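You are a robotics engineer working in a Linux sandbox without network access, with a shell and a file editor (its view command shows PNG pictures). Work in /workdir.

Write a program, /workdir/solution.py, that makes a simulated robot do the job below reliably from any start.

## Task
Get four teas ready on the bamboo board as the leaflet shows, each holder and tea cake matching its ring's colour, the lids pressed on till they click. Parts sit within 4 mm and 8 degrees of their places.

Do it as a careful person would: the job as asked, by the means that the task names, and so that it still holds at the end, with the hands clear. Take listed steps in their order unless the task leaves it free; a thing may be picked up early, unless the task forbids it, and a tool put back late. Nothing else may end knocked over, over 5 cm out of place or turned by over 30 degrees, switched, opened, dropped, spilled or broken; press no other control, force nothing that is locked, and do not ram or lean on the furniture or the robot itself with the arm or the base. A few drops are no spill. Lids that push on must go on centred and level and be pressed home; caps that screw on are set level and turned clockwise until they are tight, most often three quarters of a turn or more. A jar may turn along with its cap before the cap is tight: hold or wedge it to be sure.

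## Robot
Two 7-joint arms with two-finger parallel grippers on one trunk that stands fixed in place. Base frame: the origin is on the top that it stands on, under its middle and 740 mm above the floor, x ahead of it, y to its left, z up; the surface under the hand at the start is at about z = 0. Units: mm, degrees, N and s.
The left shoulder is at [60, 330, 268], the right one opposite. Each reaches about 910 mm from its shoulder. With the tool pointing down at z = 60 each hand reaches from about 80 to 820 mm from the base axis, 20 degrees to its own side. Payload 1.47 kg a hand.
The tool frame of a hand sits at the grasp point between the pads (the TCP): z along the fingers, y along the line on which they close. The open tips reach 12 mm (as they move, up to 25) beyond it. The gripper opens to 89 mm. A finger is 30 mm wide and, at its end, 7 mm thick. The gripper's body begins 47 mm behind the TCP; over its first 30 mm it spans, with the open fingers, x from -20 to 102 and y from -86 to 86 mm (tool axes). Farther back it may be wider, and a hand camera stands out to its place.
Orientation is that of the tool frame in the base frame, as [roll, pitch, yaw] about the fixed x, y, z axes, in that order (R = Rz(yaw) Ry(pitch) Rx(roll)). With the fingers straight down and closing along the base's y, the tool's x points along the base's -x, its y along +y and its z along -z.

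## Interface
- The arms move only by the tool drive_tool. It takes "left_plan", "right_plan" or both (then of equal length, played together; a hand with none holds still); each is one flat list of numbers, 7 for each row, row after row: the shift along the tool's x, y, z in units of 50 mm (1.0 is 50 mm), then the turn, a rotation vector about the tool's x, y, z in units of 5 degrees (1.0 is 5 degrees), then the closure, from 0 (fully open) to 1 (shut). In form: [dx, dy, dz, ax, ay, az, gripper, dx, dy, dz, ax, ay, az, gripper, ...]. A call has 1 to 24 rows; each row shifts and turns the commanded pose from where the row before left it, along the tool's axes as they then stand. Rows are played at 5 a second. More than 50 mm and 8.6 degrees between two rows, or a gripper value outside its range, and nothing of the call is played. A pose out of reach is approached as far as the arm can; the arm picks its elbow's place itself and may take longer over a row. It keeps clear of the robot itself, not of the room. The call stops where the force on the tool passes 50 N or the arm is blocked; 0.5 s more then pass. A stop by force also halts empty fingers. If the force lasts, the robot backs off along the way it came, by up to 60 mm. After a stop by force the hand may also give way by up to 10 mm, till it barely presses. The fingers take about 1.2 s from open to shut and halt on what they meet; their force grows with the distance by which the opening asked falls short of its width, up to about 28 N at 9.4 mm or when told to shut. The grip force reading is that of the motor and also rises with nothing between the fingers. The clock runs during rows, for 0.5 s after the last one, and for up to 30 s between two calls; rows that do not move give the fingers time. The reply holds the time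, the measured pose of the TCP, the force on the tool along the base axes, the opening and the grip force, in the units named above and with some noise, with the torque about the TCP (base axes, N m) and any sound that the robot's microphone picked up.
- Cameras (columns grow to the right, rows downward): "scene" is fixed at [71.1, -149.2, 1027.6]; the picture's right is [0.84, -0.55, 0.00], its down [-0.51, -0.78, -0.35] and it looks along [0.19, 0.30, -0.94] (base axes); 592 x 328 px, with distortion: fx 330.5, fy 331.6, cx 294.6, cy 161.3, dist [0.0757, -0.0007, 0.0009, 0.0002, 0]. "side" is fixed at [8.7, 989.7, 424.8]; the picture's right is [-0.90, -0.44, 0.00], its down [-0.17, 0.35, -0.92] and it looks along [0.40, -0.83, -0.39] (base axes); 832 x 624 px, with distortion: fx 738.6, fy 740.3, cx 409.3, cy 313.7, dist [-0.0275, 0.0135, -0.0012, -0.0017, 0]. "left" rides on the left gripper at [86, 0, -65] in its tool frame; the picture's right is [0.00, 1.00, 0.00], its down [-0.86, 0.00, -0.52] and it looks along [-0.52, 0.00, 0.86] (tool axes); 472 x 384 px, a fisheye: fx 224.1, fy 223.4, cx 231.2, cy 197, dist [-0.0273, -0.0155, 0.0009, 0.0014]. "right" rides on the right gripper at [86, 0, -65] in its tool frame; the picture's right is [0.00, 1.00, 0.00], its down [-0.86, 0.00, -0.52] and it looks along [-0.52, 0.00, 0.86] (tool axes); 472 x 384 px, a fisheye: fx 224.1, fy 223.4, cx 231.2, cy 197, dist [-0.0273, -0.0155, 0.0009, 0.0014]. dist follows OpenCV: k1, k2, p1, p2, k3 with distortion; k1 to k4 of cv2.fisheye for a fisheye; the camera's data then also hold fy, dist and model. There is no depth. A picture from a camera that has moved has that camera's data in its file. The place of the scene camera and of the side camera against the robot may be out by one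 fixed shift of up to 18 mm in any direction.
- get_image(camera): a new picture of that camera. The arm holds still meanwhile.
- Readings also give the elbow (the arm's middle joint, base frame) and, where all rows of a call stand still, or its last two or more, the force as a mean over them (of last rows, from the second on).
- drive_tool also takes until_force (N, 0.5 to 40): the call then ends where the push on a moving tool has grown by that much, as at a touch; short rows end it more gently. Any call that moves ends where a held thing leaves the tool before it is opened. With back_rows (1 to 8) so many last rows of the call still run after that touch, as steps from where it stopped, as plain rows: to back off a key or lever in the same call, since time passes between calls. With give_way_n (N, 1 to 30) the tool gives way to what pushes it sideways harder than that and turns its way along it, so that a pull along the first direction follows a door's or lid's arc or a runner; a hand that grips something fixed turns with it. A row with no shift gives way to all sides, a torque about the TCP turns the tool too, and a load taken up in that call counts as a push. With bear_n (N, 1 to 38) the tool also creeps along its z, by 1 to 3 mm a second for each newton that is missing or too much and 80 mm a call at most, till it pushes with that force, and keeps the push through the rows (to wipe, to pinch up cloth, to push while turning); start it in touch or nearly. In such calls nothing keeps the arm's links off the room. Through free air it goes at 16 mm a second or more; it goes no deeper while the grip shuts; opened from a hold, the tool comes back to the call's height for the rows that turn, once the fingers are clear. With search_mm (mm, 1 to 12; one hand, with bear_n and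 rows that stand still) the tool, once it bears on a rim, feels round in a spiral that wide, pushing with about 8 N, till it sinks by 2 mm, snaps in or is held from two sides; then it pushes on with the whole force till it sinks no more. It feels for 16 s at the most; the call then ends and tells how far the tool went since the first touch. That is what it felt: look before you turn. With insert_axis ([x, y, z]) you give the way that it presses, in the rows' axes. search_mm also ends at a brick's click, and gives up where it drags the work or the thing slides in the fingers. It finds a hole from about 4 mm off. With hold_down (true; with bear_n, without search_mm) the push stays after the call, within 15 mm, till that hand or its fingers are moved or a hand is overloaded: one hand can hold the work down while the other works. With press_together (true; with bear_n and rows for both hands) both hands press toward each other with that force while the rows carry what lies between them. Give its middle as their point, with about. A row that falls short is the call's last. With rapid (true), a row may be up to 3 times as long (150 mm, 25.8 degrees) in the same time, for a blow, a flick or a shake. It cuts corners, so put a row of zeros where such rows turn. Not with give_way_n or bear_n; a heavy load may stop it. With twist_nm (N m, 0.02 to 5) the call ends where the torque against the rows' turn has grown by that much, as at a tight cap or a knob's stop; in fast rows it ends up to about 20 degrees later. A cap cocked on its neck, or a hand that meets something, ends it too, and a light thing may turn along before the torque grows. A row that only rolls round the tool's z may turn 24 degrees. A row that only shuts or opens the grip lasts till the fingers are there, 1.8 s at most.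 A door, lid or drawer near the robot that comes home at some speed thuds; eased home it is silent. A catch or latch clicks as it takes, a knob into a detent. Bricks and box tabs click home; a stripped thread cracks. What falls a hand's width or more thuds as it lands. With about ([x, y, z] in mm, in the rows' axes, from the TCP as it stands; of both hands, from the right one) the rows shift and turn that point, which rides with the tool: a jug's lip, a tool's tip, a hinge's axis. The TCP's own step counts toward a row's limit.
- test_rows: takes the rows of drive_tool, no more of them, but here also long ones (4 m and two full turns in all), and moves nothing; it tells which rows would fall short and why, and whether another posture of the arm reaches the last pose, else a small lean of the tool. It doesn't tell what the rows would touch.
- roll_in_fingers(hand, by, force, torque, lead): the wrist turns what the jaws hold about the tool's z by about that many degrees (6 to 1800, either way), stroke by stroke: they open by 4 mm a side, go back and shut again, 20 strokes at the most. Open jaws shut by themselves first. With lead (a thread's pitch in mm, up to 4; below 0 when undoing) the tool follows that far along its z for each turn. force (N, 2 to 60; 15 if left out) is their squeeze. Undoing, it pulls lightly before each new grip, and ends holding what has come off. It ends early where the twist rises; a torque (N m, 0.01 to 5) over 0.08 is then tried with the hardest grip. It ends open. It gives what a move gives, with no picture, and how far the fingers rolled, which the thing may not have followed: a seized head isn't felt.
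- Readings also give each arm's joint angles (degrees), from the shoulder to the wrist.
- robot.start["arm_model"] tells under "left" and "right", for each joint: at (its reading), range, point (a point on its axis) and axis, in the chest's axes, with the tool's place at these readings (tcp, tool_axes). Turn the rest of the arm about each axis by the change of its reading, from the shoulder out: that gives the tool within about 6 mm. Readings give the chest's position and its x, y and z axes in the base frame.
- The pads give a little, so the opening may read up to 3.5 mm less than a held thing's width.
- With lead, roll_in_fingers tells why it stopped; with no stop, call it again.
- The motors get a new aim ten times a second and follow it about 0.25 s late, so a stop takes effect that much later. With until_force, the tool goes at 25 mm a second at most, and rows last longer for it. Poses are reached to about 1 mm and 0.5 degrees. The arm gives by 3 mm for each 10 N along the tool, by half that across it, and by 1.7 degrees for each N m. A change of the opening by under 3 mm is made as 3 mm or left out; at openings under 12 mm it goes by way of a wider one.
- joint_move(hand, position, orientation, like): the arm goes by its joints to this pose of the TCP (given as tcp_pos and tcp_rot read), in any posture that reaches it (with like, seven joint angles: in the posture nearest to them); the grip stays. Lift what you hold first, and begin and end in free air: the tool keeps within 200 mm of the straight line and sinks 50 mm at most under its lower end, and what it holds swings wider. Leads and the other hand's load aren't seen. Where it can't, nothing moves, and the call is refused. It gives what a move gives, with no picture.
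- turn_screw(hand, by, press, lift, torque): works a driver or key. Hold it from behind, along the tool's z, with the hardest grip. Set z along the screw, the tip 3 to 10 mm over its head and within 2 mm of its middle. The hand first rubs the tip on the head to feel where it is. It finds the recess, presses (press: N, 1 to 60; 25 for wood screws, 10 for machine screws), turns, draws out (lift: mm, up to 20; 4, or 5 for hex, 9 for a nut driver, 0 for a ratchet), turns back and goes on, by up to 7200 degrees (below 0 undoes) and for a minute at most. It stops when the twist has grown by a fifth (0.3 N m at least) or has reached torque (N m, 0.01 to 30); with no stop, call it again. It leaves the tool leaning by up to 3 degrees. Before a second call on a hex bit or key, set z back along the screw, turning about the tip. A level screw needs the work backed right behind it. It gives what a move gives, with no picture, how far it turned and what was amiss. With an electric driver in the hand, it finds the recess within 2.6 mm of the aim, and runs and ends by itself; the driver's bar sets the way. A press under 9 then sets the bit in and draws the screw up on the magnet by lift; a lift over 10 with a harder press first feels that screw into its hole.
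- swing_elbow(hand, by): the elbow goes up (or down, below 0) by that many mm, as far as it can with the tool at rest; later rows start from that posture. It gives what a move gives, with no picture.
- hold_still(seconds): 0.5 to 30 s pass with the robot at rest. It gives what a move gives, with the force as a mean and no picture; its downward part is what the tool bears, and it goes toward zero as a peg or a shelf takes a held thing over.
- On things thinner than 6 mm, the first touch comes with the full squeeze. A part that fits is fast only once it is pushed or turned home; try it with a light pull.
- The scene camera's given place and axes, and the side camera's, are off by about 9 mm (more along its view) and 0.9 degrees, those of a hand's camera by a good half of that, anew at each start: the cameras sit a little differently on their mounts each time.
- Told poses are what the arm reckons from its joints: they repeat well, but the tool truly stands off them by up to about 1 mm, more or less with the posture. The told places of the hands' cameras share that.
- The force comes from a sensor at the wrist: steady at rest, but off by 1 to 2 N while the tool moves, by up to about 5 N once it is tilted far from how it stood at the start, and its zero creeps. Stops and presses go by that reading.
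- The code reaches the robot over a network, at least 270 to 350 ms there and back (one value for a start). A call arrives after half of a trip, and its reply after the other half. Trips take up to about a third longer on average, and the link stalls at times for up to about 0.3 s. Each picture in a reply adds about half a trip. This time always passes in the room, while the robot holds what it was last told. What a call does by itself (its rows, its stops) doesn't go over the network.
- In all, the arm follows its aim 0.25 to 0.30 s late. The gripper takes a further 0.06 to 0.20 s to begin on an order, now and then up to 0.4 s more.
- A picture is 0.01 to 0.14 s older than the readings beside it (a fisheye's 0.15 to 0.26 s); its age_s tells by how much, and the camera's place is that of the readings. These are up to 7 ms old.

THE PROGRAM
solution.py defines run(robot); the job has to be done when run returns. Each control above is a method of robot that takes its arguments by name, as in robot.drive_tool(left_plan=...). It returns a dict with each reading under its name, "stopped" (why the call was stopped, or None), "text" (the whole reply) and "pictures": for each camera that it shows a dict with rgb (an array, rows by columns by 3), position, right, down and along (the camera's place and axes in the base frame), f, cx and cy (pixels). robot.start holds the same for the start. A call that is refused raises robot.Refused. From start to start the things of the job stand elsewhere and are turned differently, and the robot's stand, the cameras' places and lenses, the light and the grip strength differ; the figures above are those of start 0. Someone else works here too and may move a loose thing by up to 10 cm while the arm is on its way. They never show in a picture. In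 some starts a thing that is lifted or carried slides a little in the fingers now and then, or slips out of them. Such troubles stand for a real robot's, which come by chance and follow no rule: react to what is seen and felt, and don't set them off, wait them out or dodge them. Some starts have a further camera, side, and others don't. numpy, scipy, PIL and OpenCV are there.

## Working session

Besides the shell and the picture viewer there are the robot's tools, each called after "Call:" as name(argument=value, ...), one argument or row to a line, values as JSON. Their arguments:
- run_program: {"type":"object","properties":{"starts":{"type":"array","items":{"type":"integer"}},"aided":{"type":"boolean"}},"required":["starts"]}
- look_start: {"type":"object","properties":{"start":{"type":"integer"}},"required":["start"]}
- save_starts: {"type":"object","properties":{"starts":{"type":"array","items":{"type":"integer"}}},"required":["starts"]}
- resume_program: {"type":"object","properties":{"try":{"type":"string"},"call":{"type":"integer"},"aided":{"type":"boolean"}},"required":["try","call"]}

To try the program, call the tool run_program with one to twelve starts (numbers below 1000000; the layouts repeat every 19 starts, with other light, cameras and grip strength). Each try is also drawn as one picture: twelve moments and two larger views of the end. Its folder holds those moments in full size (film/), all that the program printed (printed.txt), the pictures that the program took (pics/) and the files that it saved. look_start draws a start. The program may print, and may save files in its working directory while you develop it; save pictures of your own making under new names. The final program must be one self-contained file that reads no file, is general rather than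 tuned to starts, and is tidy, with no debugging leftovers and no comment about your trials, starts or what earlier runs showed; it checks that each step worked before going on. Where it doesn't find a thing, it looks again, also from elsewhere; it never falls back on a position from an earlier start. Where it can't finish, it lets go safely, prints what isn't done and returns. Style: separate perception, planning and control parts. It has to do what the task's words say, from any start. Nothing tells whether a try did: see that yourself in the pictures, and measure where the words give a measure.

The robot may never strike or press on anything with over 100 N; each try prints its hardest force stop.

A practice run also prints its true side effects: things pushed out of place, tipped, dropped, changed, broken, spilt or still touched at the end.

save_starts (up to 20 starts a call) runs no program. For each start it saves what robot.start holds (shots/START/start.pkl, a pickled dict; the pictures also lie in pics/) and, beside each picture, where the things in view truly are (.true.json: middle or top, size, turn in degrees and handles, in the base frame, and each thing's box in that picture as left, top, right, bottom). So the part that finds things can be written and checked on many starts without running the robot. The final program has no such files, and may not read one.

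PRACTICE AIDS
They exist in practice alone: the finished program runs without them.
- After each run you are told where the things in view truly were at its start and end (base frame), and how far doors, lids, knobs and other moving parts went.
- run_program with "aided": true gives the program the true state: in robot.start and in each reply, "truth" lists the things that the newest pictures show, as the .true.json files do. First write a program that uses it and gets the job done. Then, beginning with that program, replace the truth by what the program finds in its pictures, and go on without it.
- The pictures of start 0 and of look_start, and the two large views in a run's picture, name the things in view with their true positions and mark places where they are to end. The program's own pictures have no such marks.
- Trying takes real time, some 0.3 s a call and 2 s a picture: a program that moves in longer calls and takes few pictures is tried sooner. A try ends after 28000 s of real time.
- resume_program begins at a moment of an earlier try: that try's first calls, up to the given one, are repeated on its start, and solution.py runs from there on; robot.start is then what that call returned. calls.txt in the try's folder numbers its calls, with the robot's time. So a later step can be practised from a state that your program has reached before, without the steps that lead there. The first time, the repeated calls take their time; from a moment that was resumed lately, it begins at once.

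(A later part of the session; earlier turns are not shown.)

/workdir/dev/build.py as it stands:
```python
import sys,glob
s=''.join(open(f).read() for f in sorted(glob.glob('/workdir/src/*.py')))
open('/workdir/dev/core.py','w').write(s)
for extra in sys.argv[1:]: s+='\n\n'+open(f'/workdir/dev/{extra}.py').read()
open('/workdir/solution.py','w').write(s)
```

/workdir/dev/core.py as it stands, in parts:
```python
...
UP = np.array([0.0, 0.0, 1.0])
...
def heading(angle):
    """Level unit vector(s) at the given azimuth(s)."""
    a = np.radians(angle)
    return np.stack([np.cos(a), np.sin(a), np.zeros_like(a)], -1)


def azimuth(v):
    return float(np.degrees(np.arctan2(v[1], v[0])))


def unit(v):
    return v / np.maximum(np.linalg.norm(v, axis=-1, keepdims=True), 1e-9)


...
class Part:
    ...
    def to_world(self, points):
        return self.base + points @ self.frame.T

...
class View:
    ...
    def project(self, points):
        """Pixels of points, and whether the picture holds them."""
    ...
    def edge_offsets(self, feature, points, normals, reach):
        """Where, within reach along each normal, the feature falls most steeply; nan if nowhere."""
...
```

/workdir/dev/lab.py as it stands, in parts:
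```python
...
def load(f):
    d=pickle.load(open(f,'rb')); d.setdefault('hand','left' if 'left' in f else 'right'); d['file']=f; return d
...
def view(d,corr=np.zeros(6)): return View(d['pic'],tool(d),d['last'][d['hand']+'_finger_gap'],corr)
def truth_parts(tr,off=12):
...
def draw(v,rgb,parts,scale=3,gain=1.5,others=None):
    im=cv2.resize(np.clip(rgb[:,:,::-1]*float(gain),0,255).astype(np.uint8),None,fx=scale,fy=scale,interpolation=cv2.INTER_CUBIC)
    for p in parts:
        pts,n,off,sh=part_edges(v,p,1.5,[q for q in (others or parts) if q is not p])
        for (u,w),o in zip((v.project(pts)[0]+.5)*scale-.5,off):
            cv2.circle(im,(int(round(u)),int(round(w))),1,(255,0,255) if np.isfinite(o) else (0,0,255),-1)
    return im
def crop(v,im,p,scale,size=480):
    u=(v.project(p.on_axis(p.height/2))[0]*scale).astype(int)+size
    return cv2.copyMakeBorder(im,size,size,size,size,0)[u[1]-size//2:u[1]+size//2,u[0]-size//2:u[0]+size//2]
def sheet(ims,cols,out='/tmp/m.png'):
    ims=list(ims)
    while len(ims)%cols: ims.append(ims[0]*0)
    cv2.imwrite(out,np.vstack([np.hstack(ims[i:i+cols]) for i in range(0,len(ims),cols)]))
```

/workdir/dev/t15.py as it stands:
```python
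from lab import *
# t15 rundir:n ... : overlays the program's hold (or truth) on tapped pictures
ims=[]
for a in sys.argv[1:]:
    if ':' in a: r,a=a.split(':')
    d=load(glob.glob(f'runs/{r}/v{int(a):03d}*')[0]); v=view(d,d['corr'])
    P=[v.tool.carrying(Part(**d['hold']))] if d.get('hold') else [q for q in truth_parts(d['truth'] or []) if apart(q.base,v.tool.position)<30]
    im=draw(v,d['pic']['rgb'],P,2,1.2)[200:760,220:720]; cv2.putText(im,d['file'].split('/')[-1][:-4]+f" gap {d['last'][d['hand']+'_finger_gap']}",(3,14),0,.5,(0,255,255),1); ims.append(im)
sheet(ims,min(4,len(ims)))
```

```bash
cd /workdir && awk '/approach cake/{c++} c==1||c==3' runs/014_start9/log.txt | cut -c1-190 | head -110
```

```text
approach cake t=503.1
    plan left red cake [357.7 342.1   4. ] turn 0 tilt 0.0 match 1.00 err [-0.3  0.1 -0.2] tilt 0 red turn 0 lean 0 -> -50
      pic 62 [357.6, 342.5, 149.8] [-0.4  1.4 -0.8]
    plan left red cake [358.  342.1   4. ] turn 0 tilt 0.0 match 1.00 err [ 0.   0.1 -0.2] tilt 0 red turn 0 lean 0 -> -50
      drive left 4  [357.6, 342.5, 149.9] F [-0.1, -0.8, 0.3] gap 44.0 0.1 t 512.5  
take t=512.5
      drive left 24 {'until_force': 5} [358.0, 342.1, 32.1] F [0.1, -1.0, 0.3] gap 44.0 0.0 t 518.1  
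      drive left 3  [358.0, 342.1, 32.1] F [0.1, -0.8, 0.4] gap 44.0 0.0 t 519.5  
      pic 63 [358.0, 342.1, 32.1] [-0.4  1.4 -0.8]
      drive left 3  [357.9, 342.1, 32.1] F [-0.1, -0.7, 0.7] gap 26.4 18.1 t 522.2  
      drive left 5  [357.6, 342.7, 47.7] F [0.2, -0.8, 0.1] gap 26.4 17.1 t 524.0  
      drive left 8  [357.2, 342.2, 150.4] F [0.5, -0.7, 0.3] gap 26.4 18.0 t 526.4  
      pic 64 [357.2, 342.2, 150.4] [-0.3  1.4 -1. ]
    hold [-0.2 -0.  28.1] red cake [357.1 342.2 122.3] turn 0 tilt 0.1 match 0.95 err [0.1 0.2 0.1] tilt 0
carry t=526.4
      drive left 10  [184.9, 149.1, 150.6] F [0.0, -0.8, 0.4] gap 26.4 18.1 t 529.9  
      pic 65 [184.9, 149.1, 150.6] [-0.4  1.5 -0.4]
    hold [-0.2 -0.  28.1] red cake [184.8 149.2 122.5] turn -50 tilt 0.0 match 0.99 err [-0.2  0.2 -0.7] tilt 0
    board True [283.5  36.5  18. ] -90.4
    refit True white cup [232.9  91.4  12. ] turn -60 tilt 0.0 match 0.84 err [-1.1  0.4 -0.1] tilt 0
      drive left 5  [233.2, 91.6, 150.3] F [-0.2, -0.8, 0.3] gap 26.4 17.7 t 532.7  
      drive left 6 {'until_force': 5} [233.3, 91.3, 125.0] F [0.2, -0.7, 0.6] gap 26.4 17.8 t 534.7  
      drive left 3  [233.3, 91.3, 125.1] F [0.1, -0.8, 0.4] gap 26.4 18.1 t 536.1  
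      pic 66 [233.3, 91.3, 125.1] [-0.2  1.4 -0.9]
    hold [-0.2 -0.  28.1] red cake [233.2  91.4  97. ] turn -50 tilt 0.0 match 0.97 err [-0.8  0.4 -0.2] tilt 0
set_down t=536.1
      drive left 13 {'until_force': 4} [233.1, 91.4, 85.8] F [0.1, -0.7, 0.5] gap 26.4 18.2 t 540.1  
      drive left 3 {'until_force': 3} [233.0, 91.3, 81.9] F [0.2, -0.8, 0.5] gap 26.4 17.7 t 541.5  
      drive left 3  [232.9, 91.3, 81.8] F [0.2, -0.9, 0.5] gap 27.6 0.1 t 542.9  
      drive left 3  [232.9, 91.3, 81.8] F [0.3, -0.5, 0.4] gap 13.6 0.0 t 544.5  
      pic 67 [184.1, 150.3, 149.7] [-0.3  1.2 -0.7]
    board True [283.5  36.5  18. ] -90.5
    refit True white cup [232.5  91.5  12. ] turn -60 tilt 0.0 match 0.86 err [-0.5 -0.5 -0.1] tilt 0
    refit True red cake [233.5  91.4  18. ] turn -50 tilt 0.0 match 0.93 err [-0.5  0.4 -0.2] tilt 0
    placed red cake [233.5  91.4  18. ] turn -50 tilt 0.0 match 0.93 err [-0.5  0.4 -0.2] tilt 0 off ring [ 1.5 -1.6]
centre_cake red t=548.8
      drive left 3  [183.6, 150.1, 149.8] F [0.2, -1.1, 0.3] gap 0.0 22.1 t 551.5  
      drive left 12 {'until_force': 4} [233.7, 91.3, 68.0] F [0.3, -1.0, 0.2] gap 0.0 22.0 t 556.6  
      drive left 8 {'until_force': 3} [233.9, 91.5, 61.7] F [0.3, -0.9, 1.6] gap 0.0 22.0 t 559.1 stopped in row 8 (left hand): the force on the tool changed by as much as was asked; the com
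      pic 68 [183.5, 149.5, 149.4] [-0.5  1.6 -0.5]
    board True [283.6  36.1  18. ] -90.4
    refit True white cup [233.  91.  12.] turn -60 tilt 0.0 match 0.88 err [-1.  -0.  -0.1] tilt 0
    refit True red cake [232.6  92.2  18. ] turn -50 tilt 0.0 match 0.93 err [ 0.6  0.2 -0.2] tilt 0
    placed red cake [232.6  92.2  18. ] turn -50 tilt 0.0 match 0.93 err [ 0.6  0.2 -0.2] tilt 0 off ring [ 0.6 -0.3]
approach cake t=629.8
    plan right blue cake [ 372.2 -257.6    4. ] turn 0 tilt 0.0 match 0.93 err [-0.8  0.4 -0.2] tilt 0 blue turn 10 lean 0 -> 60
      pic 76 [372.8, -256.3, 150.2] [-0.9 -0.1  0.4]
    plan right blue cake [ 372.5 -257.2    4. ] turn 0 tilt 0.0 match 1.00 err [-0.5  0.8 -0.2] tilt 0 blue turn 10 lean 0 -> 60
      drive right 4  [373.2, -256.3, 150.1] F [0.3, -0.3, 0.0] gap 43.6 0.0 t 645.4  
take t=645.4
      drive right 24 {'until_force': 5} [373.1, -256.4, 32.3] F [0.5, -0.1, 0.1] gap 43.6 0.0 t 651.0  
      drive right 3  [373.1, -256.4, 32.4] F [0.4, -0.2, 0.1] gap 43.6 0.0 t 652.4  
      pic 77 [373.1, -256.4, 32.4] [-0.8 -0.3 -0.2]
      drive right 3  [373.1, -256.4, 32.4] F [0.5, -0.3, 0.3] gap 26.8 16.2 t 655.5  
      drive right 5  [373.2, -256.3, 47.3] F [0.6, -0.4, 0.0] gap 26.8 15.7 t 657.3  
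      drive right 8  [373.2, -256.5, 150.2] F [0.4, -0.3, -0.1] gap 26.8 15.8 t 659.8  
      pic 78 [373.2, -256.5, 150.2] [-0.4 -0.  -0. ]
    hold [-0.8  0.  28.4] blue cake [ 372.4 -256.7  121.8] turn 0 tilt 0.0 match 0.96 err [-0.6  0.3 -0.4] tilt 0
carry t=659.8
      drive right 10  [195.9, -79.2, 151.0] F [0.7, -0.5, 0.1] gap 26.8 15.6 t 663.1  
      pic 79 [195.9, -79.2, 151.0] [-0.6  0.1  0.1]
    hold [-0.8  0.  28.4] blue cake [195.4 -79.9 122.6] turn 50 tilt 0.2 match 0.99 err [-0.5  0.1 -0.6] tilt 0
    board True [282.9  35.9  18. ] -90.1
    refit True white cup [232.1 -16.4  12. ] turn 60 tilt 0.0 match 0.90 err [-0.9 -0.4 -0.1] tilt 0
      drive right 5  [233.6, -14.2, 150.1] F [0.3, -0.3, 0.0] gap 26.8 15.9 t 665.8  
      drive right 6 {'until_force': 5} [233.4, -14.5, 124.8] F [0.3, -0.4, 0.2] gap 26.8 15.3 t 667.8  
      drive right 3  [233.4, -14.4, 125.0] F [0.3, -0.5, 0.1] gap 26.8 15.9 t 669.4  
      drive right 4  [233.0, -14.9, 124.4] F [0.4, -0.3, 0.0] gap 26.8 16.1 t 671.0  
      pic 80 [233.0, -14.9, 124.4] [-0.5 -0.2 -0.1]
    hold [-0.8  0.  28.4] blue cake [232.5 -15.6  96. ] turn 50 tilt 0.2 match 0.90 err [-0.4  0.4 -0.2] tilt 0
set_down t=671.0
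      drive right 13 {'until_force': 4} [232.8, -15.0, 85.2] F [0.7, -0.4, 0.2] gap 26.8 16.0 t 675.0  
      drive right 3 {'until_force': 3} [232.8, -15.3, 80.9] F [0.6, -0.5, 0.2] gap 26.8 15.5 t 676.4  
      drive right 3  [232.8, -15.1, 81.7] F [0.5, -0.4, 0.9] gap 28.0 0.1 t 677.8  
      drive right 3  [232.7, -15.1, 81.6] F [0.3, -0.4, 0.2] gap 26.8 21.7 t 679.6  
      MOVED blue tea cake [233. -16.  88.] tilt 0 by 18
      MOVED blue tea cake [193. -85. 131.] tilt 0 by 6
      pic 81 [193.3, -83.8, 149.3] [-0.8 -0.2  0.2]
    board True [283.  36.  18.] -90.1
    refit True white cup [231.9 -16.5  12. ] turn 60 tilt 0.0 match 0.96 err [-1.1 -0.5 -0.1] tilt 0
    refit False blue cake [232.2 -16.3  18. ] turn 50 tilt 0.0 match 0.90
   SETBACK in check_placed the cake at the blue ring is not in place
recover t=683.9
      MOVED blue tea cake [193. -85. 152.] tilt 0 by 21
      drive right 3  [193.1, -84.2, 170.4] F [0.6, -0.4, -0.3] gap 88.4 0.0 t 689.0  thud
      MOVED blue tea cake [193. -85.  28.] tilt 0 by 87
      pic 82 [319.8, -294.4, 261.0] [-0.4  0.2  0.1]
      pic 83 [229.4, -135.0, 221.1] [-0.5  0.3 -0.2]
    loose white lid [ 330.7 -170.9    4. ] turn 0 tilt 0.0 match 1.00 err [-0.3  0.1  0.2] tilt 0
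    loose white lid [ 335.5 -345.6    4. ] turn 0 tilt 0.0 match 1.00
    loose green cake [ 291.5 -260.     4. ] turn 0 tilt 0.0 match 1.00 err [-1.5  0.  -0.2] tilt 0
    loose white lid [320.4 254.2   4. ] turn 0 tilt 0.0 match 1.00 err [0.4 1.2 0.2] tilt 0
    loose white lid [315.9 429.2   4. ] turn 0 tilt 0.0 match 1.00 err [-0.1  0.2  0.2] tilt 0
    loose green cake [176.1 542.2   0. ] turn 0 tilt 0.0 match 0.59
    loose blue cake [191.6 -85.5  18. ] turn 0 tilt 0.0 match 1.00 err [-1.4 -0.5 -0.2] tilt 0
      pic 84 [319.9, 365.9, 260.0] [ 0.4  1.4 -0.7]
      pic 85 [229.5, 205.8, 220.4] [-0.1  1.7 -0.9]
    loose white lid [ 330.7 -170.9    4. ] turn 0 tilt 0.0 match 1.00 err [-0.3  0.1  0.2] tilt 0
    loose white lid [ 335.5 -345.6    4. ] turn 0 tilt 0.0 match 1.00
    loose green cake [ 291.5 -260.     4. ] turn 0 tilt 0.0 match 1.00 err [-1.5  0.  -0.2] tilt 0
    loose white lid [320.4 254.2   4. ] turn 0 tilt 0.0 match 1.00 err [0.4 1.2 0.2] tilt 0
    loose white lid [315.9 429.2   4. ] turn 0 tilt 0.0 match 1.00 err [-0.1  0.2  0.2] tilt 0
    loose green cake [176.1 542.2   0. ] turn 0 tilt 0.0 match 0.59
    loose blue cake [191.6 -85.5  18. ] turn 0 tilt 0.0 match 1.00 err [-1.4 -0.5 -0.2] tilt 0
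```

```bash
cd /workdir && awk '/approach lid/{c++} c==1' runs/014_start9/log.txt | cut -c1-190 | head -70; sed -n 1,200p runs/015_start0/log.txt | cut -c1-150 | awk '/asked/{p=($2==55||$2==50)} p' | head -60
```

```text
approach lid t=807.2
    plan left white lid [320.4 254.2   4. ] turn 0 tilt 0.0 match 1.00 err [0.4 1.2 0.2] tilt 0 green turn -20 lean 0 -> -130
      pic 96 [320.2, 254.5, 150.8] [-0.3  1.2 -0.7]
    plan left white lid [320.7 253.    4. ] turn 0 tilt 0.0 match 1.00 err [0.7 0.  0.2] tilt 0 green turn -20 lean 0 -> -130
      drive left 4  [321.2, 253.0, 150.8] F [0.2, -0.4, -0.1] gap 61.2 0.2 t 815.7  
take t=815.7
      drive left 24 {'until_force': 5} [320.7, 253.5, 35.6] F [0.5, -0.7, 0.2] gap 61.2 0.0 t 821.3  
      drive left 3  [320.8, 253.3, 35.9] F [0.1, -0.6, 0.3] gap 61.2 0.1 t 822.7  
      pic 97 [320.8, 253.3, 35.9] [-0.3  1.3 -0.7]
      drive left 3  [320.7, 253.3, 36.0] F [0.2, -0.5, 0.3] gap 52.0 16.3 t 825.8  
      drive left 5  [320.7, 253.2, 51.0] F [0.1, -0.5, -0.2] gap 52.0 15.4 t 827.6  
      drive left 8  [320.6, 253.1, 152.0] F [0.4, -0.3, 0.0] gap 52.0 15.2 t 830.1  
      pic 98 [320.6, 253.1, 152.0] [-0.4  1.1 -0.7]
    hold [ 0.3  0.1 37.4] white lid [320.7 252.9 114.6] turn 0 tilt 0.2 match 0.65 err [ 0.7 -0.1 -5.1] tilt 0
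carry t=830.1
      drive left 18  [384.3, 147.5, 151.2] F [0.4, 0.0, -0.1] gap 52.0 16.5 t 835.1  
      pic 99 [384.3, 147.5, 151.2] [-0.1  1.2 -0.7]
    hold [ 0.3  0.1 37.4] white lid [384.2 147.7 113.8] turn -110 tilt 0.3 match 0.72 err [-0.8 -0.3 -4.9] tilt 1
    board True [283.8  36.4  18. ] -90.3
    refit True white cup [336.8  89.6  12. ] turn -30 tilt 0.0 match 0.90 err [-0.2 -0.4 -0.1] tilt 0
      drive left 5  [336.6, 89.8, 151.1] F [0.6, -0.4, 0.0] gap 52.0 16.4 t 837.9  
      drive left 4 {'until_force': 5} [336.8, 89.6, 132.7] F [0.3, -0.7, 0.0] gap 52.0 15.8 t 839.5  
      drive left 3  [336.8, 89.7, 132.8] F [0.3, -0.4, -0.1] gap 52.0 16.1 t 840.9  
set_down t=840.9
      drive left 3 {'until_force': 4} [336.8, 90.1, 124.1] F [0.2, -0.5, -0.1] gap 52.0 16.1 t 842.3  
      drive left 5 {'until_force': 3} [336.6, 89.7, 119.2] F [0.0, -1.0, -0.1] gap 52.0 15.4 t 844.1  
  press_home t=844.1
      drive left 4  [336.5, 89.8, 117.2] F [0.2, -0.6, -0.1] gap 52.0 15.7 t 845.8  
      drive left 4  [336.5, 89.6, 115.1] F [0.4, -0.6, 0.1] gap 52.0 15.5 t 847.4  
      drive left 4  [337.0, 89.1, 114.6] F [0.0, -0.4, 3.0] gap 52.0 15.8 t 849.0  
      drive left 4  [337.5, 90.1, 114.5] F [0.2, -0.7, 6.0] gap 52.0 15.5 t 850.6  
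      drive left 4  [337.2, 89.2, 114.3] F [-0.2, 0.3, 9.0] gap 52.0 16.2 t 852.2  
      drive left 4  [337.7, 89.1, 114.0] F [-0.5, -0.4, 12.6] gap 52.0 16.0 t 853.8  
      drive left 4  [337.5, 88.9, 112.8] F [0.5, -0.3, 12.5] gap 52.0 15.9 t 855.4  snap
      drive left 4  [336.3, 90.5, 114.3] F [0.4, -0.6, -0.2] gap 52.0 16.0 t 857.1  
      drive left 3  [336.3, 90.5, 114.3] F [0.2, -0.6, 0.1] gap 62.0 0.1 t 858.7  
      pic 100 [384.5, 150.0, 151.5] [-0.4  1.2 -0.5]
    board True [283.8  36.5  18. ] -90.3
    refit True white lid [336.4  91.3  82. ] turn -110 tilt 0.0 match 0.99 err [0.4 0.3 0.2] tilt 0
    placed white lid [336.4  91.3  82. ] turn -110 tilt 0.0 match 0.99 err [0.4 0.3 0.2] tilt 0 off ring [ 0.4 -0.9]
asked 55 over 21
   grip gap 56.3 4.0 rel [  0.3   0.3 -36.2] tilt 0 yaw -45.0 102.7  
   lift gap 56.3 3.0 rel [  0.9  -0.7 -35.8] tilt 0 yaw -45.0 104.1  
   up gap 56.3 3.6 rel [  0.2  -0.7 -35.9] tilt 0 yaw -45.0 105.3  
   out gap 56.3 3.1 rel [  0.3  -0.4 -35.9] tilt 0 yaw -45.0 106.9  
   back gap 56.3 3.7 rel [  0.9   0.2 -36.6] tilt 0 yaw -45.0 108.5  
   out gap 56.3 3.1 rel [  0.5  -0.7 -36.3] tilt 0 yaw -45.0 110.2  
   back gap 56.3 3.3 rel [  0.8  -0.6 -36.4] tilt 0 yaw -45.0 111.8  
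asked 50 over 21
   grip gap 52.8 6.4 rel [  1.    0.1 -36.8] tilt 0 yaw -45.0 124.8  
   lift gap 52.4 6.3 rel [  0.7  -0.7 -36.9] tilt 0 yaw -45.0 126.2  
   up gap 52.4 5.3 rel [  0.7  -0.9 -37.1] tilt 0 yaw -45.0 127.4  
   out gap 52.4 5.7 rel [  1.2  -0.7 -36.6] tilt 0 yaw -45.0 129.0  
   back gap 52.4 5.4 rel [  0.4  -0.4 -37.1] tilt 0 yaw -45.0 130.6  
   out gap 52.4 6.4 rel [  0.5  -0.1 -36.4] tilt 0 yaw -45.0 132.2  
   back gap 52.4 5.7 rel [  0.7  -0.6 -36.5] tilt 0 yaw -45.0 133.8  
asked 55 over 12
   grip gap 56.1 3.5 rel [  0.   -0.7 -44.1] tilt 0 yaw -45.0 209.4  
   lift gap 56.1 3.2 rel [  0.   -0.7 -43.9] tilt 0 yaw -45.0 210.8  
   up gap 56.1 3.0 rel [  0.5  -0.7 -43.8] tilt 0 yaw -45.0 212.0  
   out gap 56.1 3.2 rel [ -0.1  -0.1 -43.8] tilt 0 yaw -45.0 213.6  
   back gap 56.1 3.0 rel [ -0.3  -0.2 -43.7] tilt 0 yaw -45.0 215.2  
   out gap 56.1 3.1 rel [  0.   -0.4 -44.2] tilt 0 yaw -45.0 216.8  
   back gap 56.1 3.0 rel [  0.4  -0.8 -44.6] tilt 0 yaw -45.0 218.4  
asked 55 over 21
   grip gap 56.3 2.9 rel [ -0.7   0.  -35.9] tilt 0 yaw -45.0 273.7  
   lift gap 56.3 2.8 rel [ -0.4  -0.8 -35.6] tilt 0 yaw -45.0 275.1  
   up gap 56.3 3.0 rel [ -0.7  -0.7 -35.8] tilt 0 yaw -45.0 276.3  
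   out gap 56.3 3.4 rel [ -0.4  -0.7 -36.3] tilt 0 yaw -45.0 277.9  
   back gap 56.3 2.5 rel [ -1.   -0.3 -35.5] tilt 0 yaw -45.0 279.5  
   out gap 56.3 2.6 rel [ -0.8  -0.2 -35.8] tilt 0 yaw -45.0 281.1  
   back gap 56.3 3.0 rel [ -0.5   0.  -35.3] tilt 0 yaw -45.0 282.7  
```

```bash
cd /workdir && python3 dev/build.py && cd dev && cd .. && PYTHONPATH=dev python3 dev/t15.py 014_start9:97 98 99 109 && grep -h "thud\|MOVED.*tilt [1-9]" runs/014_start*/log.txt runs/013*/log.txt | cut -c1-160 | head -20
```

```text
Traceback (most recent call last):
  File "/workdir/dev/t15.py", line 1, in <module>
    from lab import *
  File "/workdir/dev/lab.py", line 2, in <module>
    import core
  File "/workdir/dev/core.py", line 11, in <module>
    import cv2
ModuleNotFoundError: No module named 'cv2'
```

View /tmp/m.png

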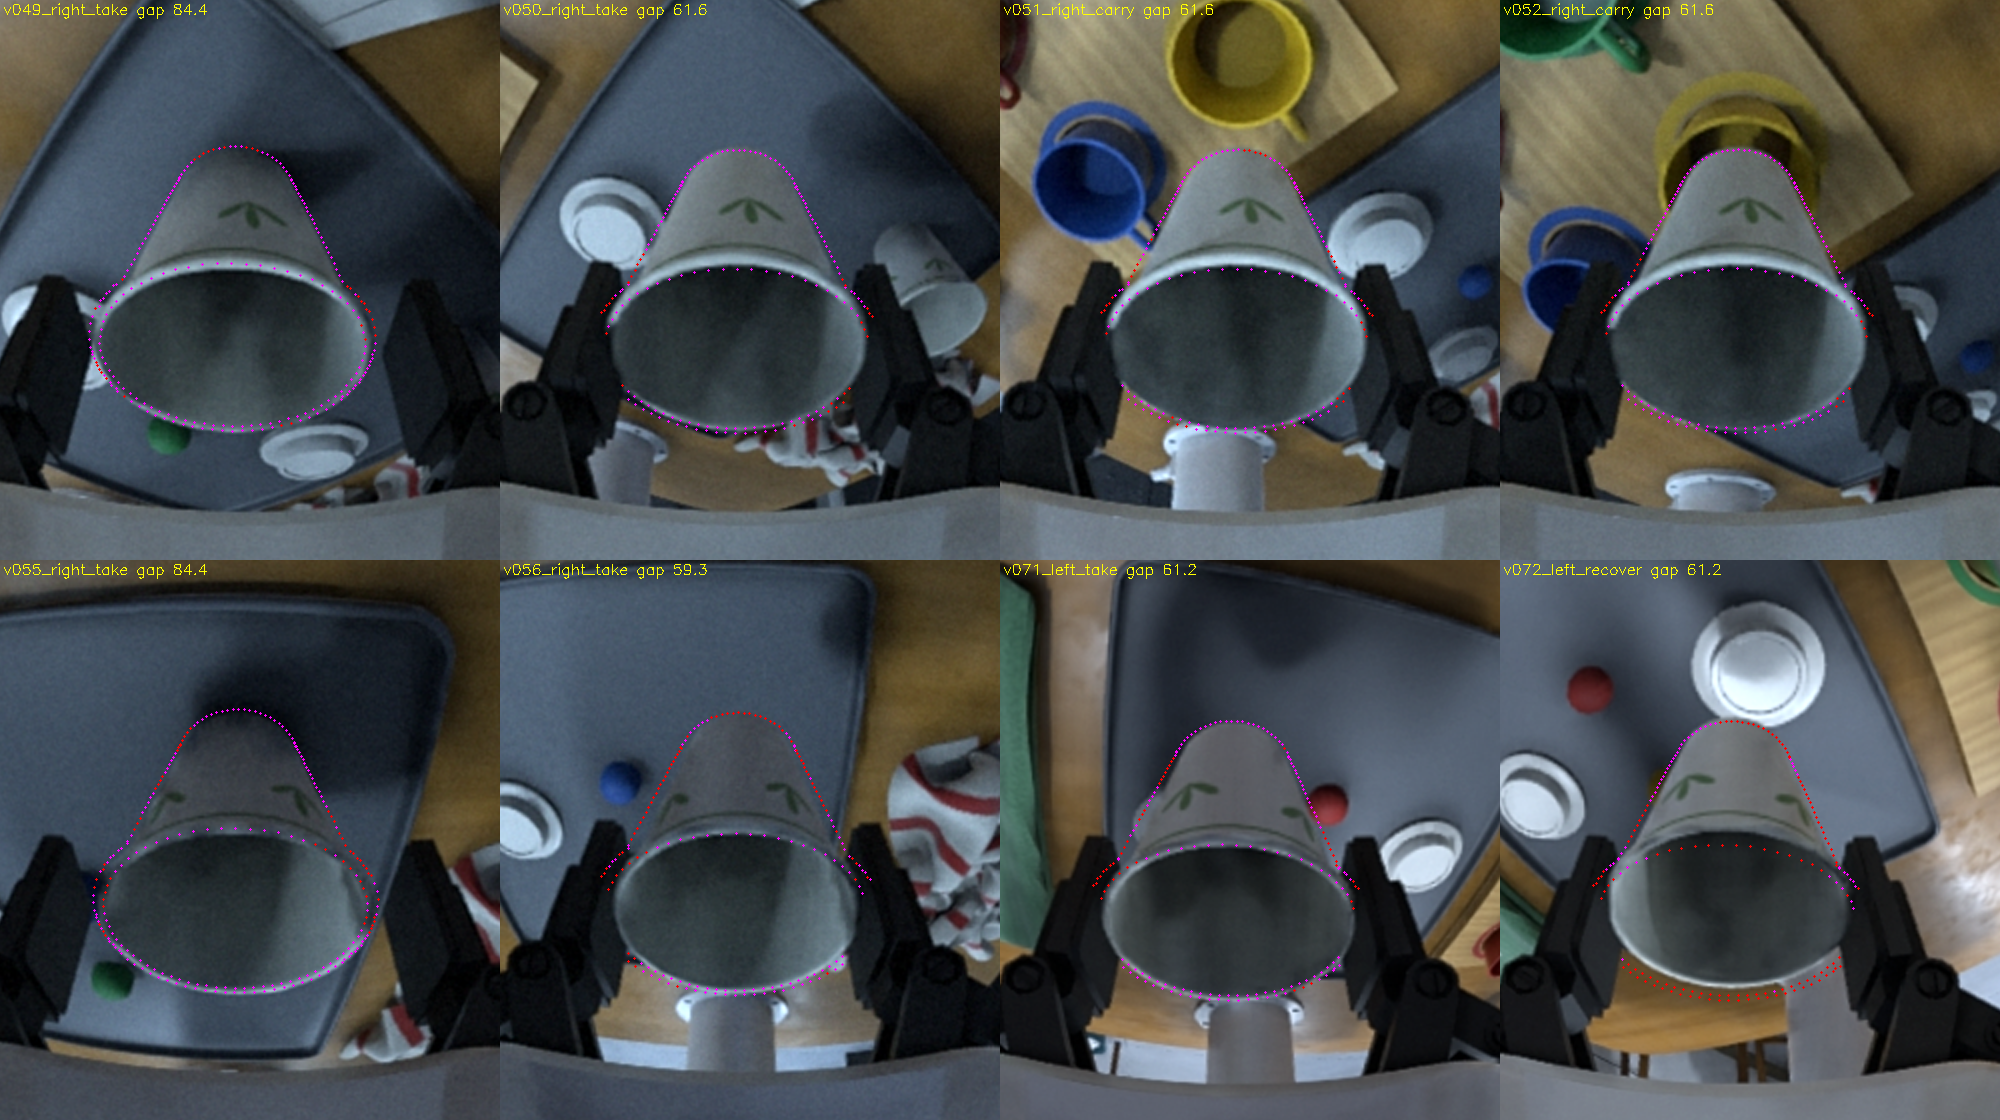

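```bash
cd /workdir && echo $PYTHONPATH; python3 dev/t15.py 014_start9:97 98 99 109; grep -h "thud\|MOVED.*tilt [1-9]" runs/014_start*/log.txt runs/013*/log.txt | cut -c1-160 | head -20
```

```text
      drive left 3  [204.2, 85.7, 170.4] F [0.3, 0.6, -0.3] gap 88.9 0.0 t 276.1  thud
      MOVED blue cup holder [235.  53.  40.] tilt 82 by 91
      drive right 3  [451.6, -335.4, 170.0] F [0.0, 0.6, 0.3] gap 88.7 0.1 t 484.6  thud
      drive right 3  [193.1, -84.2, 170.4] F [0.6, -0.4, -0.3] gap 88.4 0.0 t 689.0  thud
      drive right 3  [297.0, 27.4, 170.3] F [0.1, -0.1, -0.3] gap 88.4 0.2 t 778.5  thud
      MOVED red tea cake [231.  92.  28.] tilt 1 by 3
```

View /tmp/m.png

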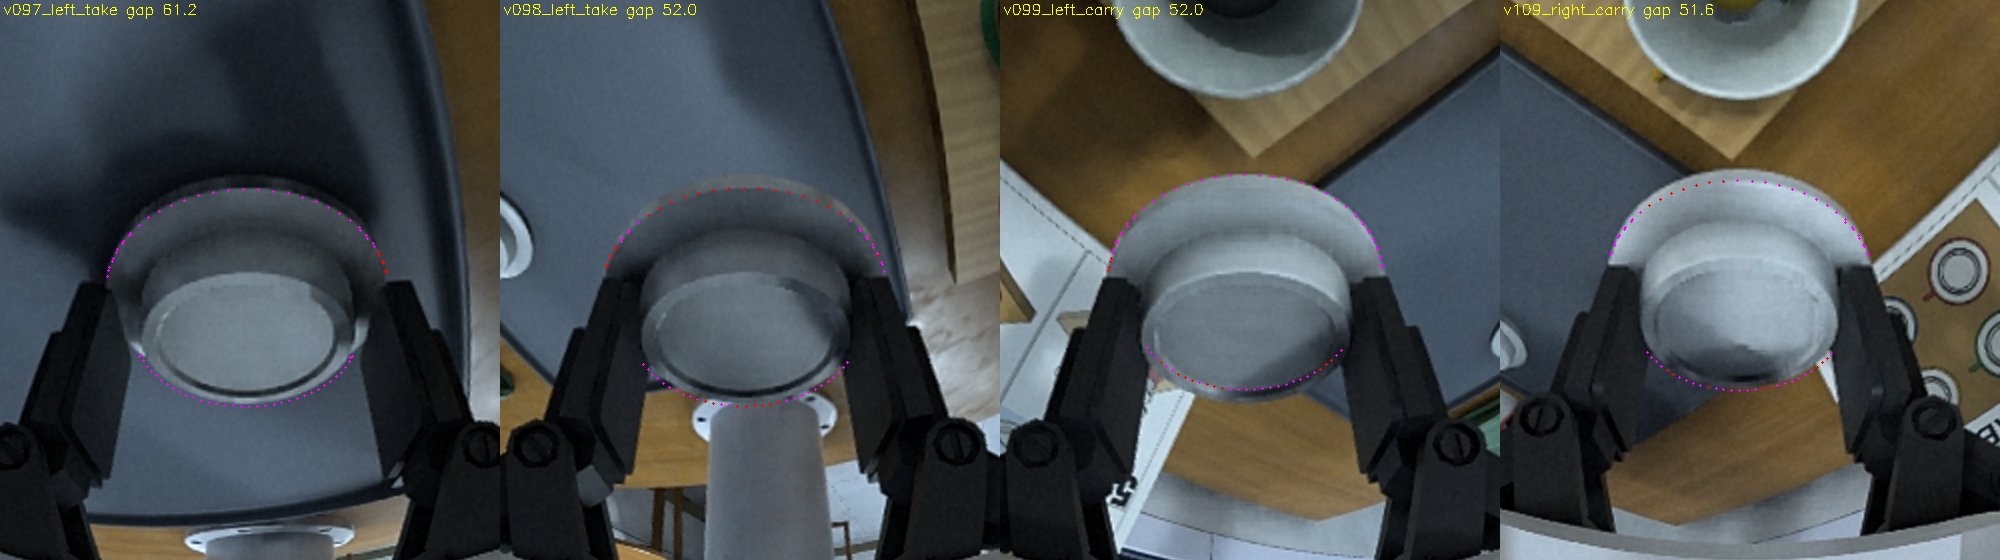

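```bash
cd /workdir && cat > dev/t16.py <<'EOF'
from lab import *
ims=[]
for r,ns in (('014_start9',(96,97,99,100,101,102,104,105,107,108,112,113)),):
  for n in ns:
    d=load(glob.glob(f'runs/{r}/v{n:03d}*')[0]); v=view(d,d['corr'])
    P=[q for q in truth_parts(d['truth'] or []) if q.kind=='lid']
    P.sort(key=lambda q:np.linalg.norm(q.base-v.eye))
    if not P: continue
    p=P[0]; s=int(round(4.5*np.linalg.norm(p.base-v.eye)/200*1.3+1))
    im=draw(v,d['pic']['rgb'],[],s,1.3); c=crop(v,im,p,s,480).copy()
    cv2.putText(c,d['file'].split('/')[-1][:-4],(3,14),0,.5,(0,255,255),1); ims.append(c)
sheet(ims,4)
EOF
python3 dev/t16.py
```

```text
Traceback (most recent call last):
  File "/workdir/dev/t16.py", line 11, in <module>
    cv2.putText(c,d['file'].split('/')[-1][:-4],(3,14),0,.5,(0,255,255),1); ims.append(c)
    ~~~~~~~~~~~^^^^^^^^^^^^^^^^^^^^^^^^^^^^^^^^^^^^^^^^^^^^^^^^^^^^^^^^^^^
cv2.error: OpenCV(4.12.0) :-1: error: (-5:Bad argument) in function 'putText'
> Overload resolution failed:
>  - Layout of the output array img is incompatible with cv::Mat
>  - Expected Ptr<cv::UMat> for argument 'img'
```

View /tmp/m.png

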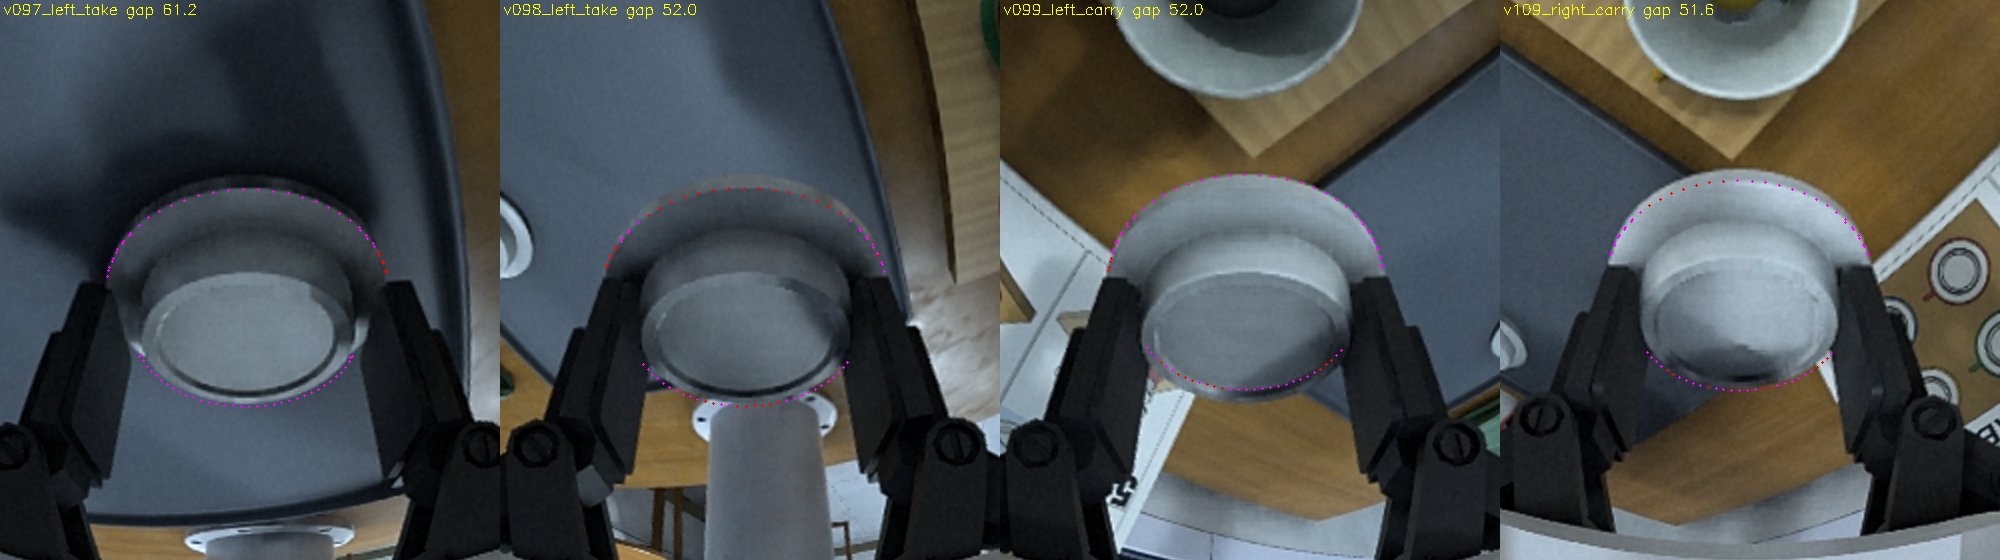

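```bash
cd /workdir && cat > dev/t16.py <<'EOF'
from lab import *
ims=[]
for r,ns in (('014_start9',(96,97,99,100,101,102,104,105,107,108,112,113)),):
  for n in ns:
    d=load(glob.glob(f'runs/{r}/v{n:03d}*')[0]); v=view(d,d['corr'])
    P=[q for q in truth_parts(d['truth'] or []) if q.kind=='lid' and v.project(q.base)[1]]
    P.sort(key=lambda q:np.linalg.norm(q.base-v.eye))
    if not P: continue
    p=P[0]; s=int(round(4.5*np.linalg.norm(p.base-v.eye)/200*1.3+1))
    im=draw(v,d['pic']['rgb'],[],s,1.3)
    for z,r_,col in ((0,36,(0,0,255)),(6.7,36,(0,255,0)),(18.5,26,(255,0,0))):
        for u,w in (v.project(p.to_world(r_*heading(np.arange(0,360,15.))+z*UP))[0]+.5)*s-.5: cv2.circle(im,(int(round(u)),int(round(w))),1,col,-1)
    c=np.ascontiguousarray(crop(v,im,p,s,480))
    cv2.putText(c,d['file'].split('/')[-1][:-4],(3,14),0,.5,(0,255,255),1); ims.append(c)
sheet(ims,4)
EOF
python3 dev/t16.py
```

```text
(no output)
```

View /tmp/m.png

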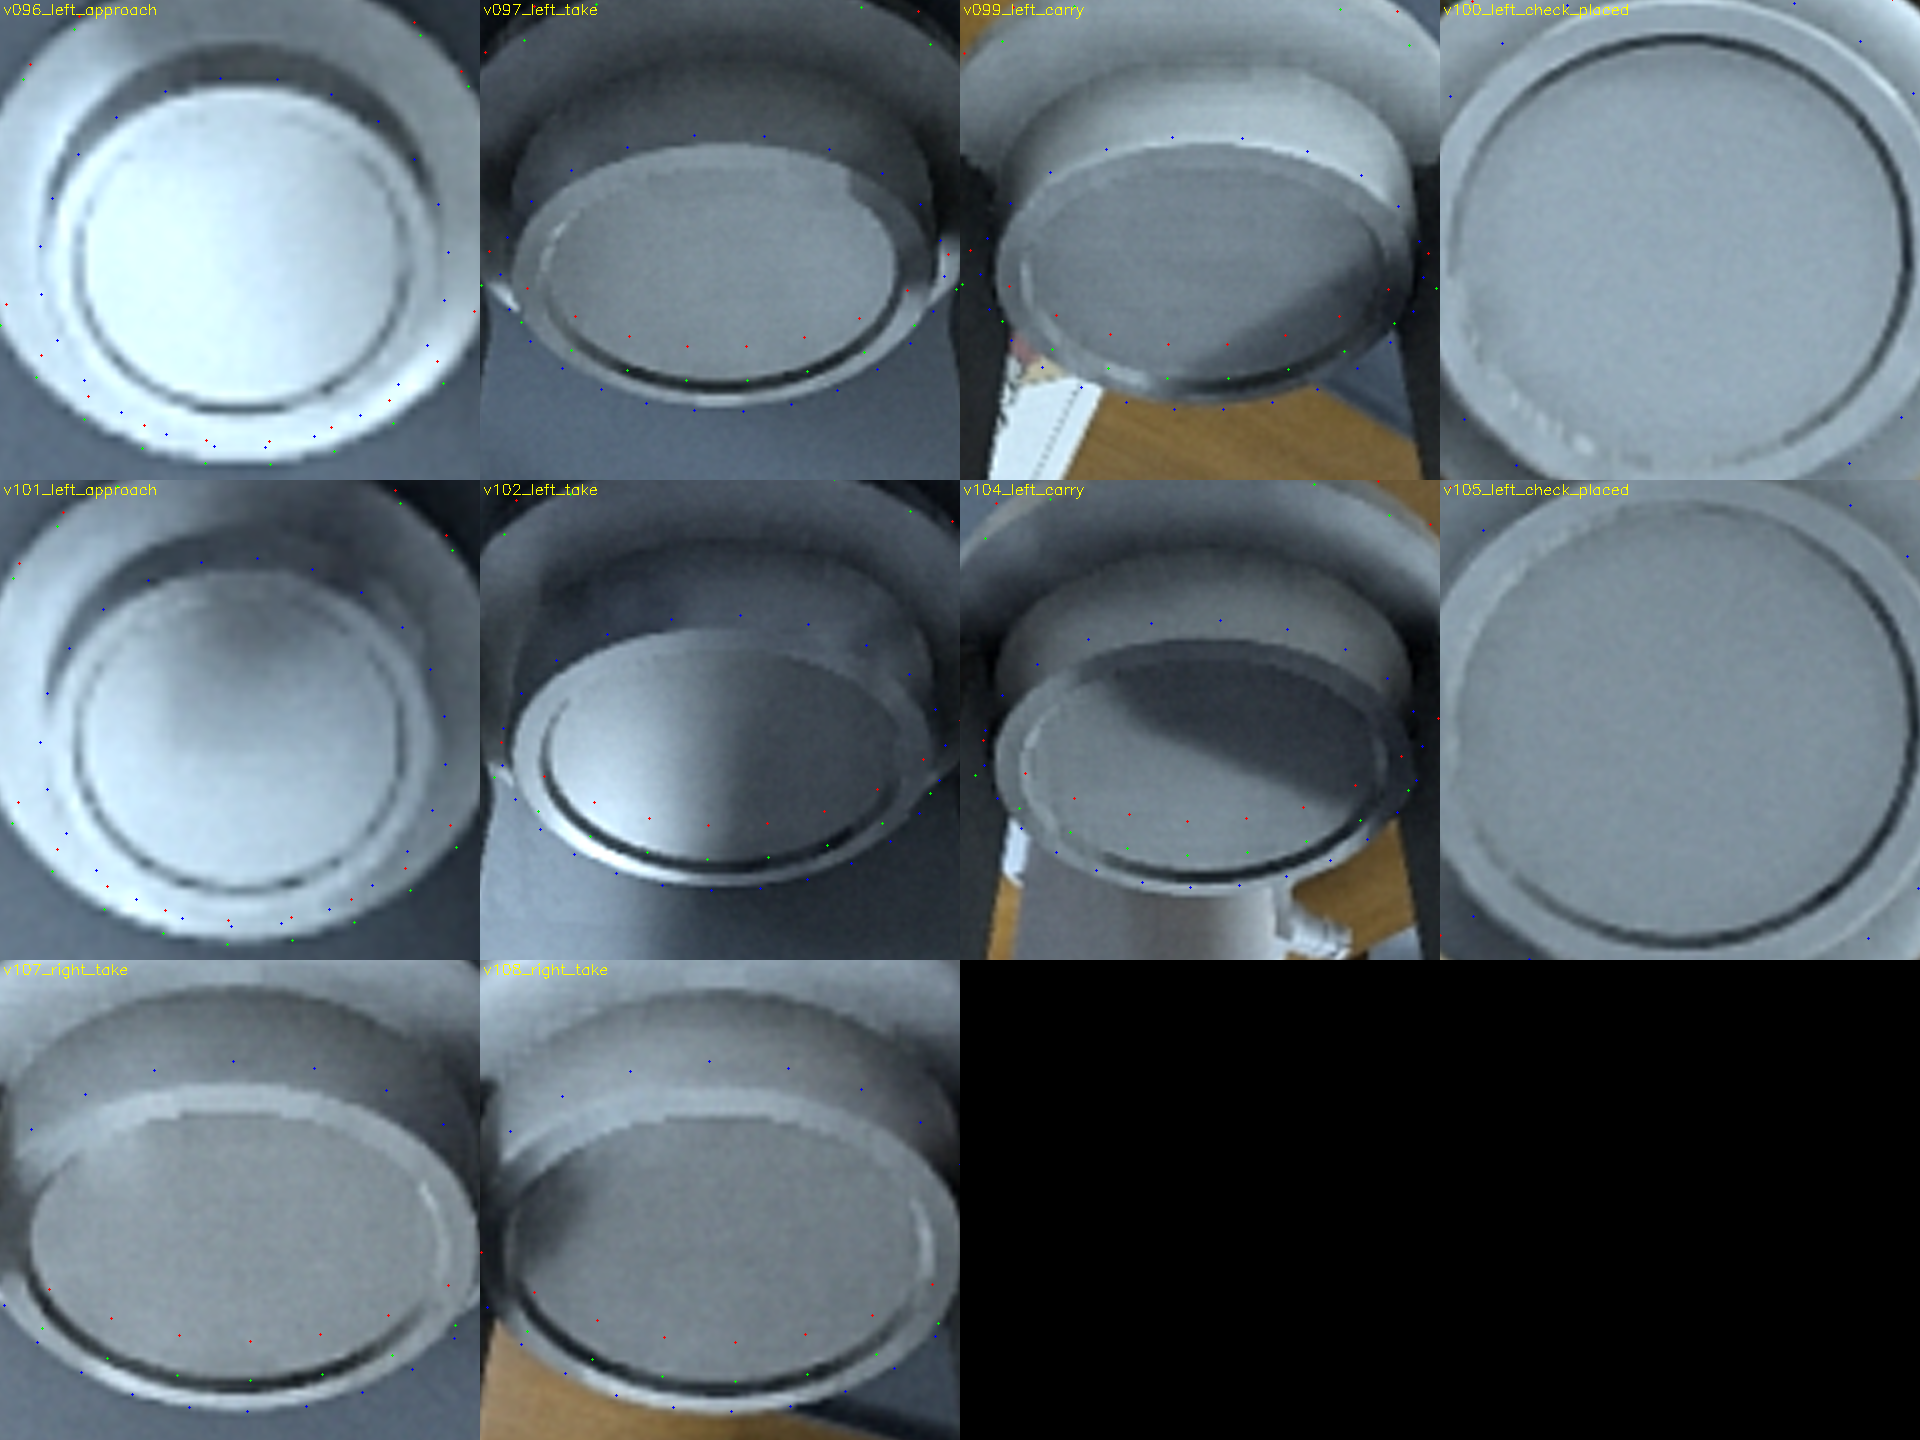

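```bash
cd /workdir && cat > dev/t17.py <<'EOF'
from lab import *
def arc(v,p,z,r,az,feat='white',reach=4):
    sp=heading(azimuth((v.eye-p.base)@p.frame)+az); pts=p.to_world(r*sp+z*UP)
    n=unit(np.cross(pts-v.eye,np.cross(UP,sp)@p.frame.T)); n*=np.sign((n@p.frame*sp).sum(1))[:,None]
    o=v.edge_offsets(feat,pts,n,reach); return o
for f in sorted(glob.glob('runs/014_start9/v*.pkl'))[96:]:
    d=load(f); v=view(d,d['corr'])
    P=[q for q in truth_parts(d['truth'] or []) if q.kind=='lid' and v.project(q.base)[1]]
    P.sort(key=lambda q:np.linalg.norm(q.base-v.eye))
    if not P: continue
    p=P[0]
    print(f[-28:],p.base,p.true_tilt,'near skirt',arc(v,p,2,36,np.array([-50,-30,-10,10,30,50.])),'far knob',arc(v,p,18.5,25,180+np.array([-30,-10,10,30.]),reach=2))
EOF
python3 dev/t17.py; ls runs/015_start0; python3 dev/t15.py 015_start0:4 5 12 015_start2:4
```

```text
tart9/v096_left_approach.pkl [320. 253.   4.] 0 near skirt [-0.28 -0.36 -0.07  0.39 -0.43 -0.07] far knob [nan nan nan nan]
14_start9/v097_left_take.pkl [320. 253.   4.] 0 near skirt [-0.65 -1.3  -1.58 -1.56 -1.17 -0.56] far knob [-0.45 -0.41 -0.43 -0.39]
14_start9/v098_left_take.pkl [320. 253. 120.] 0 near skirt [0.55 1.14 1.26 1.36  nan 0.73] far knob [  nan  0.44   nan -0.83]
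4_start9/v099_left_carry.pkl [385. 148. 119.] 1 near skirt [0.82 1.38 1.51 1.47 1.1  0.59] far knob [-0.25 -0.09  0.49  0.7 ]
9/v100_left_check_placed.pkl [336.  91.  82.] 0 near skirt [0.54 0.37 0.36 0.43 0.57 0.7 ] far knob [ 0.17  0.08  0.05 -0.32]
tart9/v101_left_approach.pkl [316. 429.   4.] 0 near skirt [-0.34 -0.39  0.49 -0.6  -0.36  0.09] far knob [  nan  2.45  2.48 -0.87]
14_start9/v102_left_take.pkl [316. 429.   4.] 0 near skirt [ 0.39 -1.39 -1.81 -1.73 -1.32 -0.67] far knob [-0.17 -0.12 -0.11 -0.17]
14_start9/v103_left_take.pkl [315. 429. 120.] 0 near skirt [1.12 1.39 1.34  nan  nan 3.07] far knob [-0.57   nan   nan   nan]
4_start9/v104_left_carry.pkl [184. 149. 117.] 2 near skirt [0.17 0.45 0.54  nan 0.13 0.06] far knob [-2.32  1.68 -1.9   1.84]
9/v105_left_check_placed.pkl [232.  92.  82.] 0 near skirt [1.06 1.1  1.12 1.21 1.29 1.28] far knob [-0.35 -0.36 -0.2  -0.34]
art9/v106_right_approach.pkl [ 331. -171.    4.] 0 near skirt [-1.22 -1.44 -1.4  -1.11 -0.6   0.09] far knob [nan nan nan nan]
4_start9/v107_right_take.pkl [ 331. -171.    4.] 0 near skirt [-1.86 -2.38 -2.37 -2.11 -1.69 -0.57] far knob [ 0.57  0.28  0.08 -0.2 ]
4_start9/v108_right_take.pkl [ 331. -171.  119.] 0 near skirt [-0.45 -0.18 -2.54  0.06  0.19  0.09] far knob [0.92 0.9  0.84 0.57]
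_start9/v109_right_carry.pkl [384. -77. 119.] 0 near skirt [0.3  0.98 1.24 1.32 1.13 0.78] far knob [ 0.14  0.96  0.59 -0.02]
/v110_right_check_placed.pkl [337. -20.  82.] 0 near skirt [1.3  1.5  1.58 1.71 1.64 1.49] far knob [-1.21 -1.5  -1.45 -1.43]
_start9/v114_right_carry.pkl [337. -20.  82.] 0 near skirt [ 1.34  1.9  -0.51 -0.4  -0.4   0.31] far knob [-0.89   nan   nan   nan]
calls.txt
film
film.png
log.txt
pics
printed.txt
solution.py
v000_right.pkl
v001_right.pkl
v002_right.pkl
v003_right.pkl
v004_right.pkl
v005_right.pkl
v006_right.pkl
v007_right.pkl
v008_right.pkl
v009_right.pkl
v010_right.pkl
v011_right.pkl
v012_right.pkl
v013_right.pkl
```

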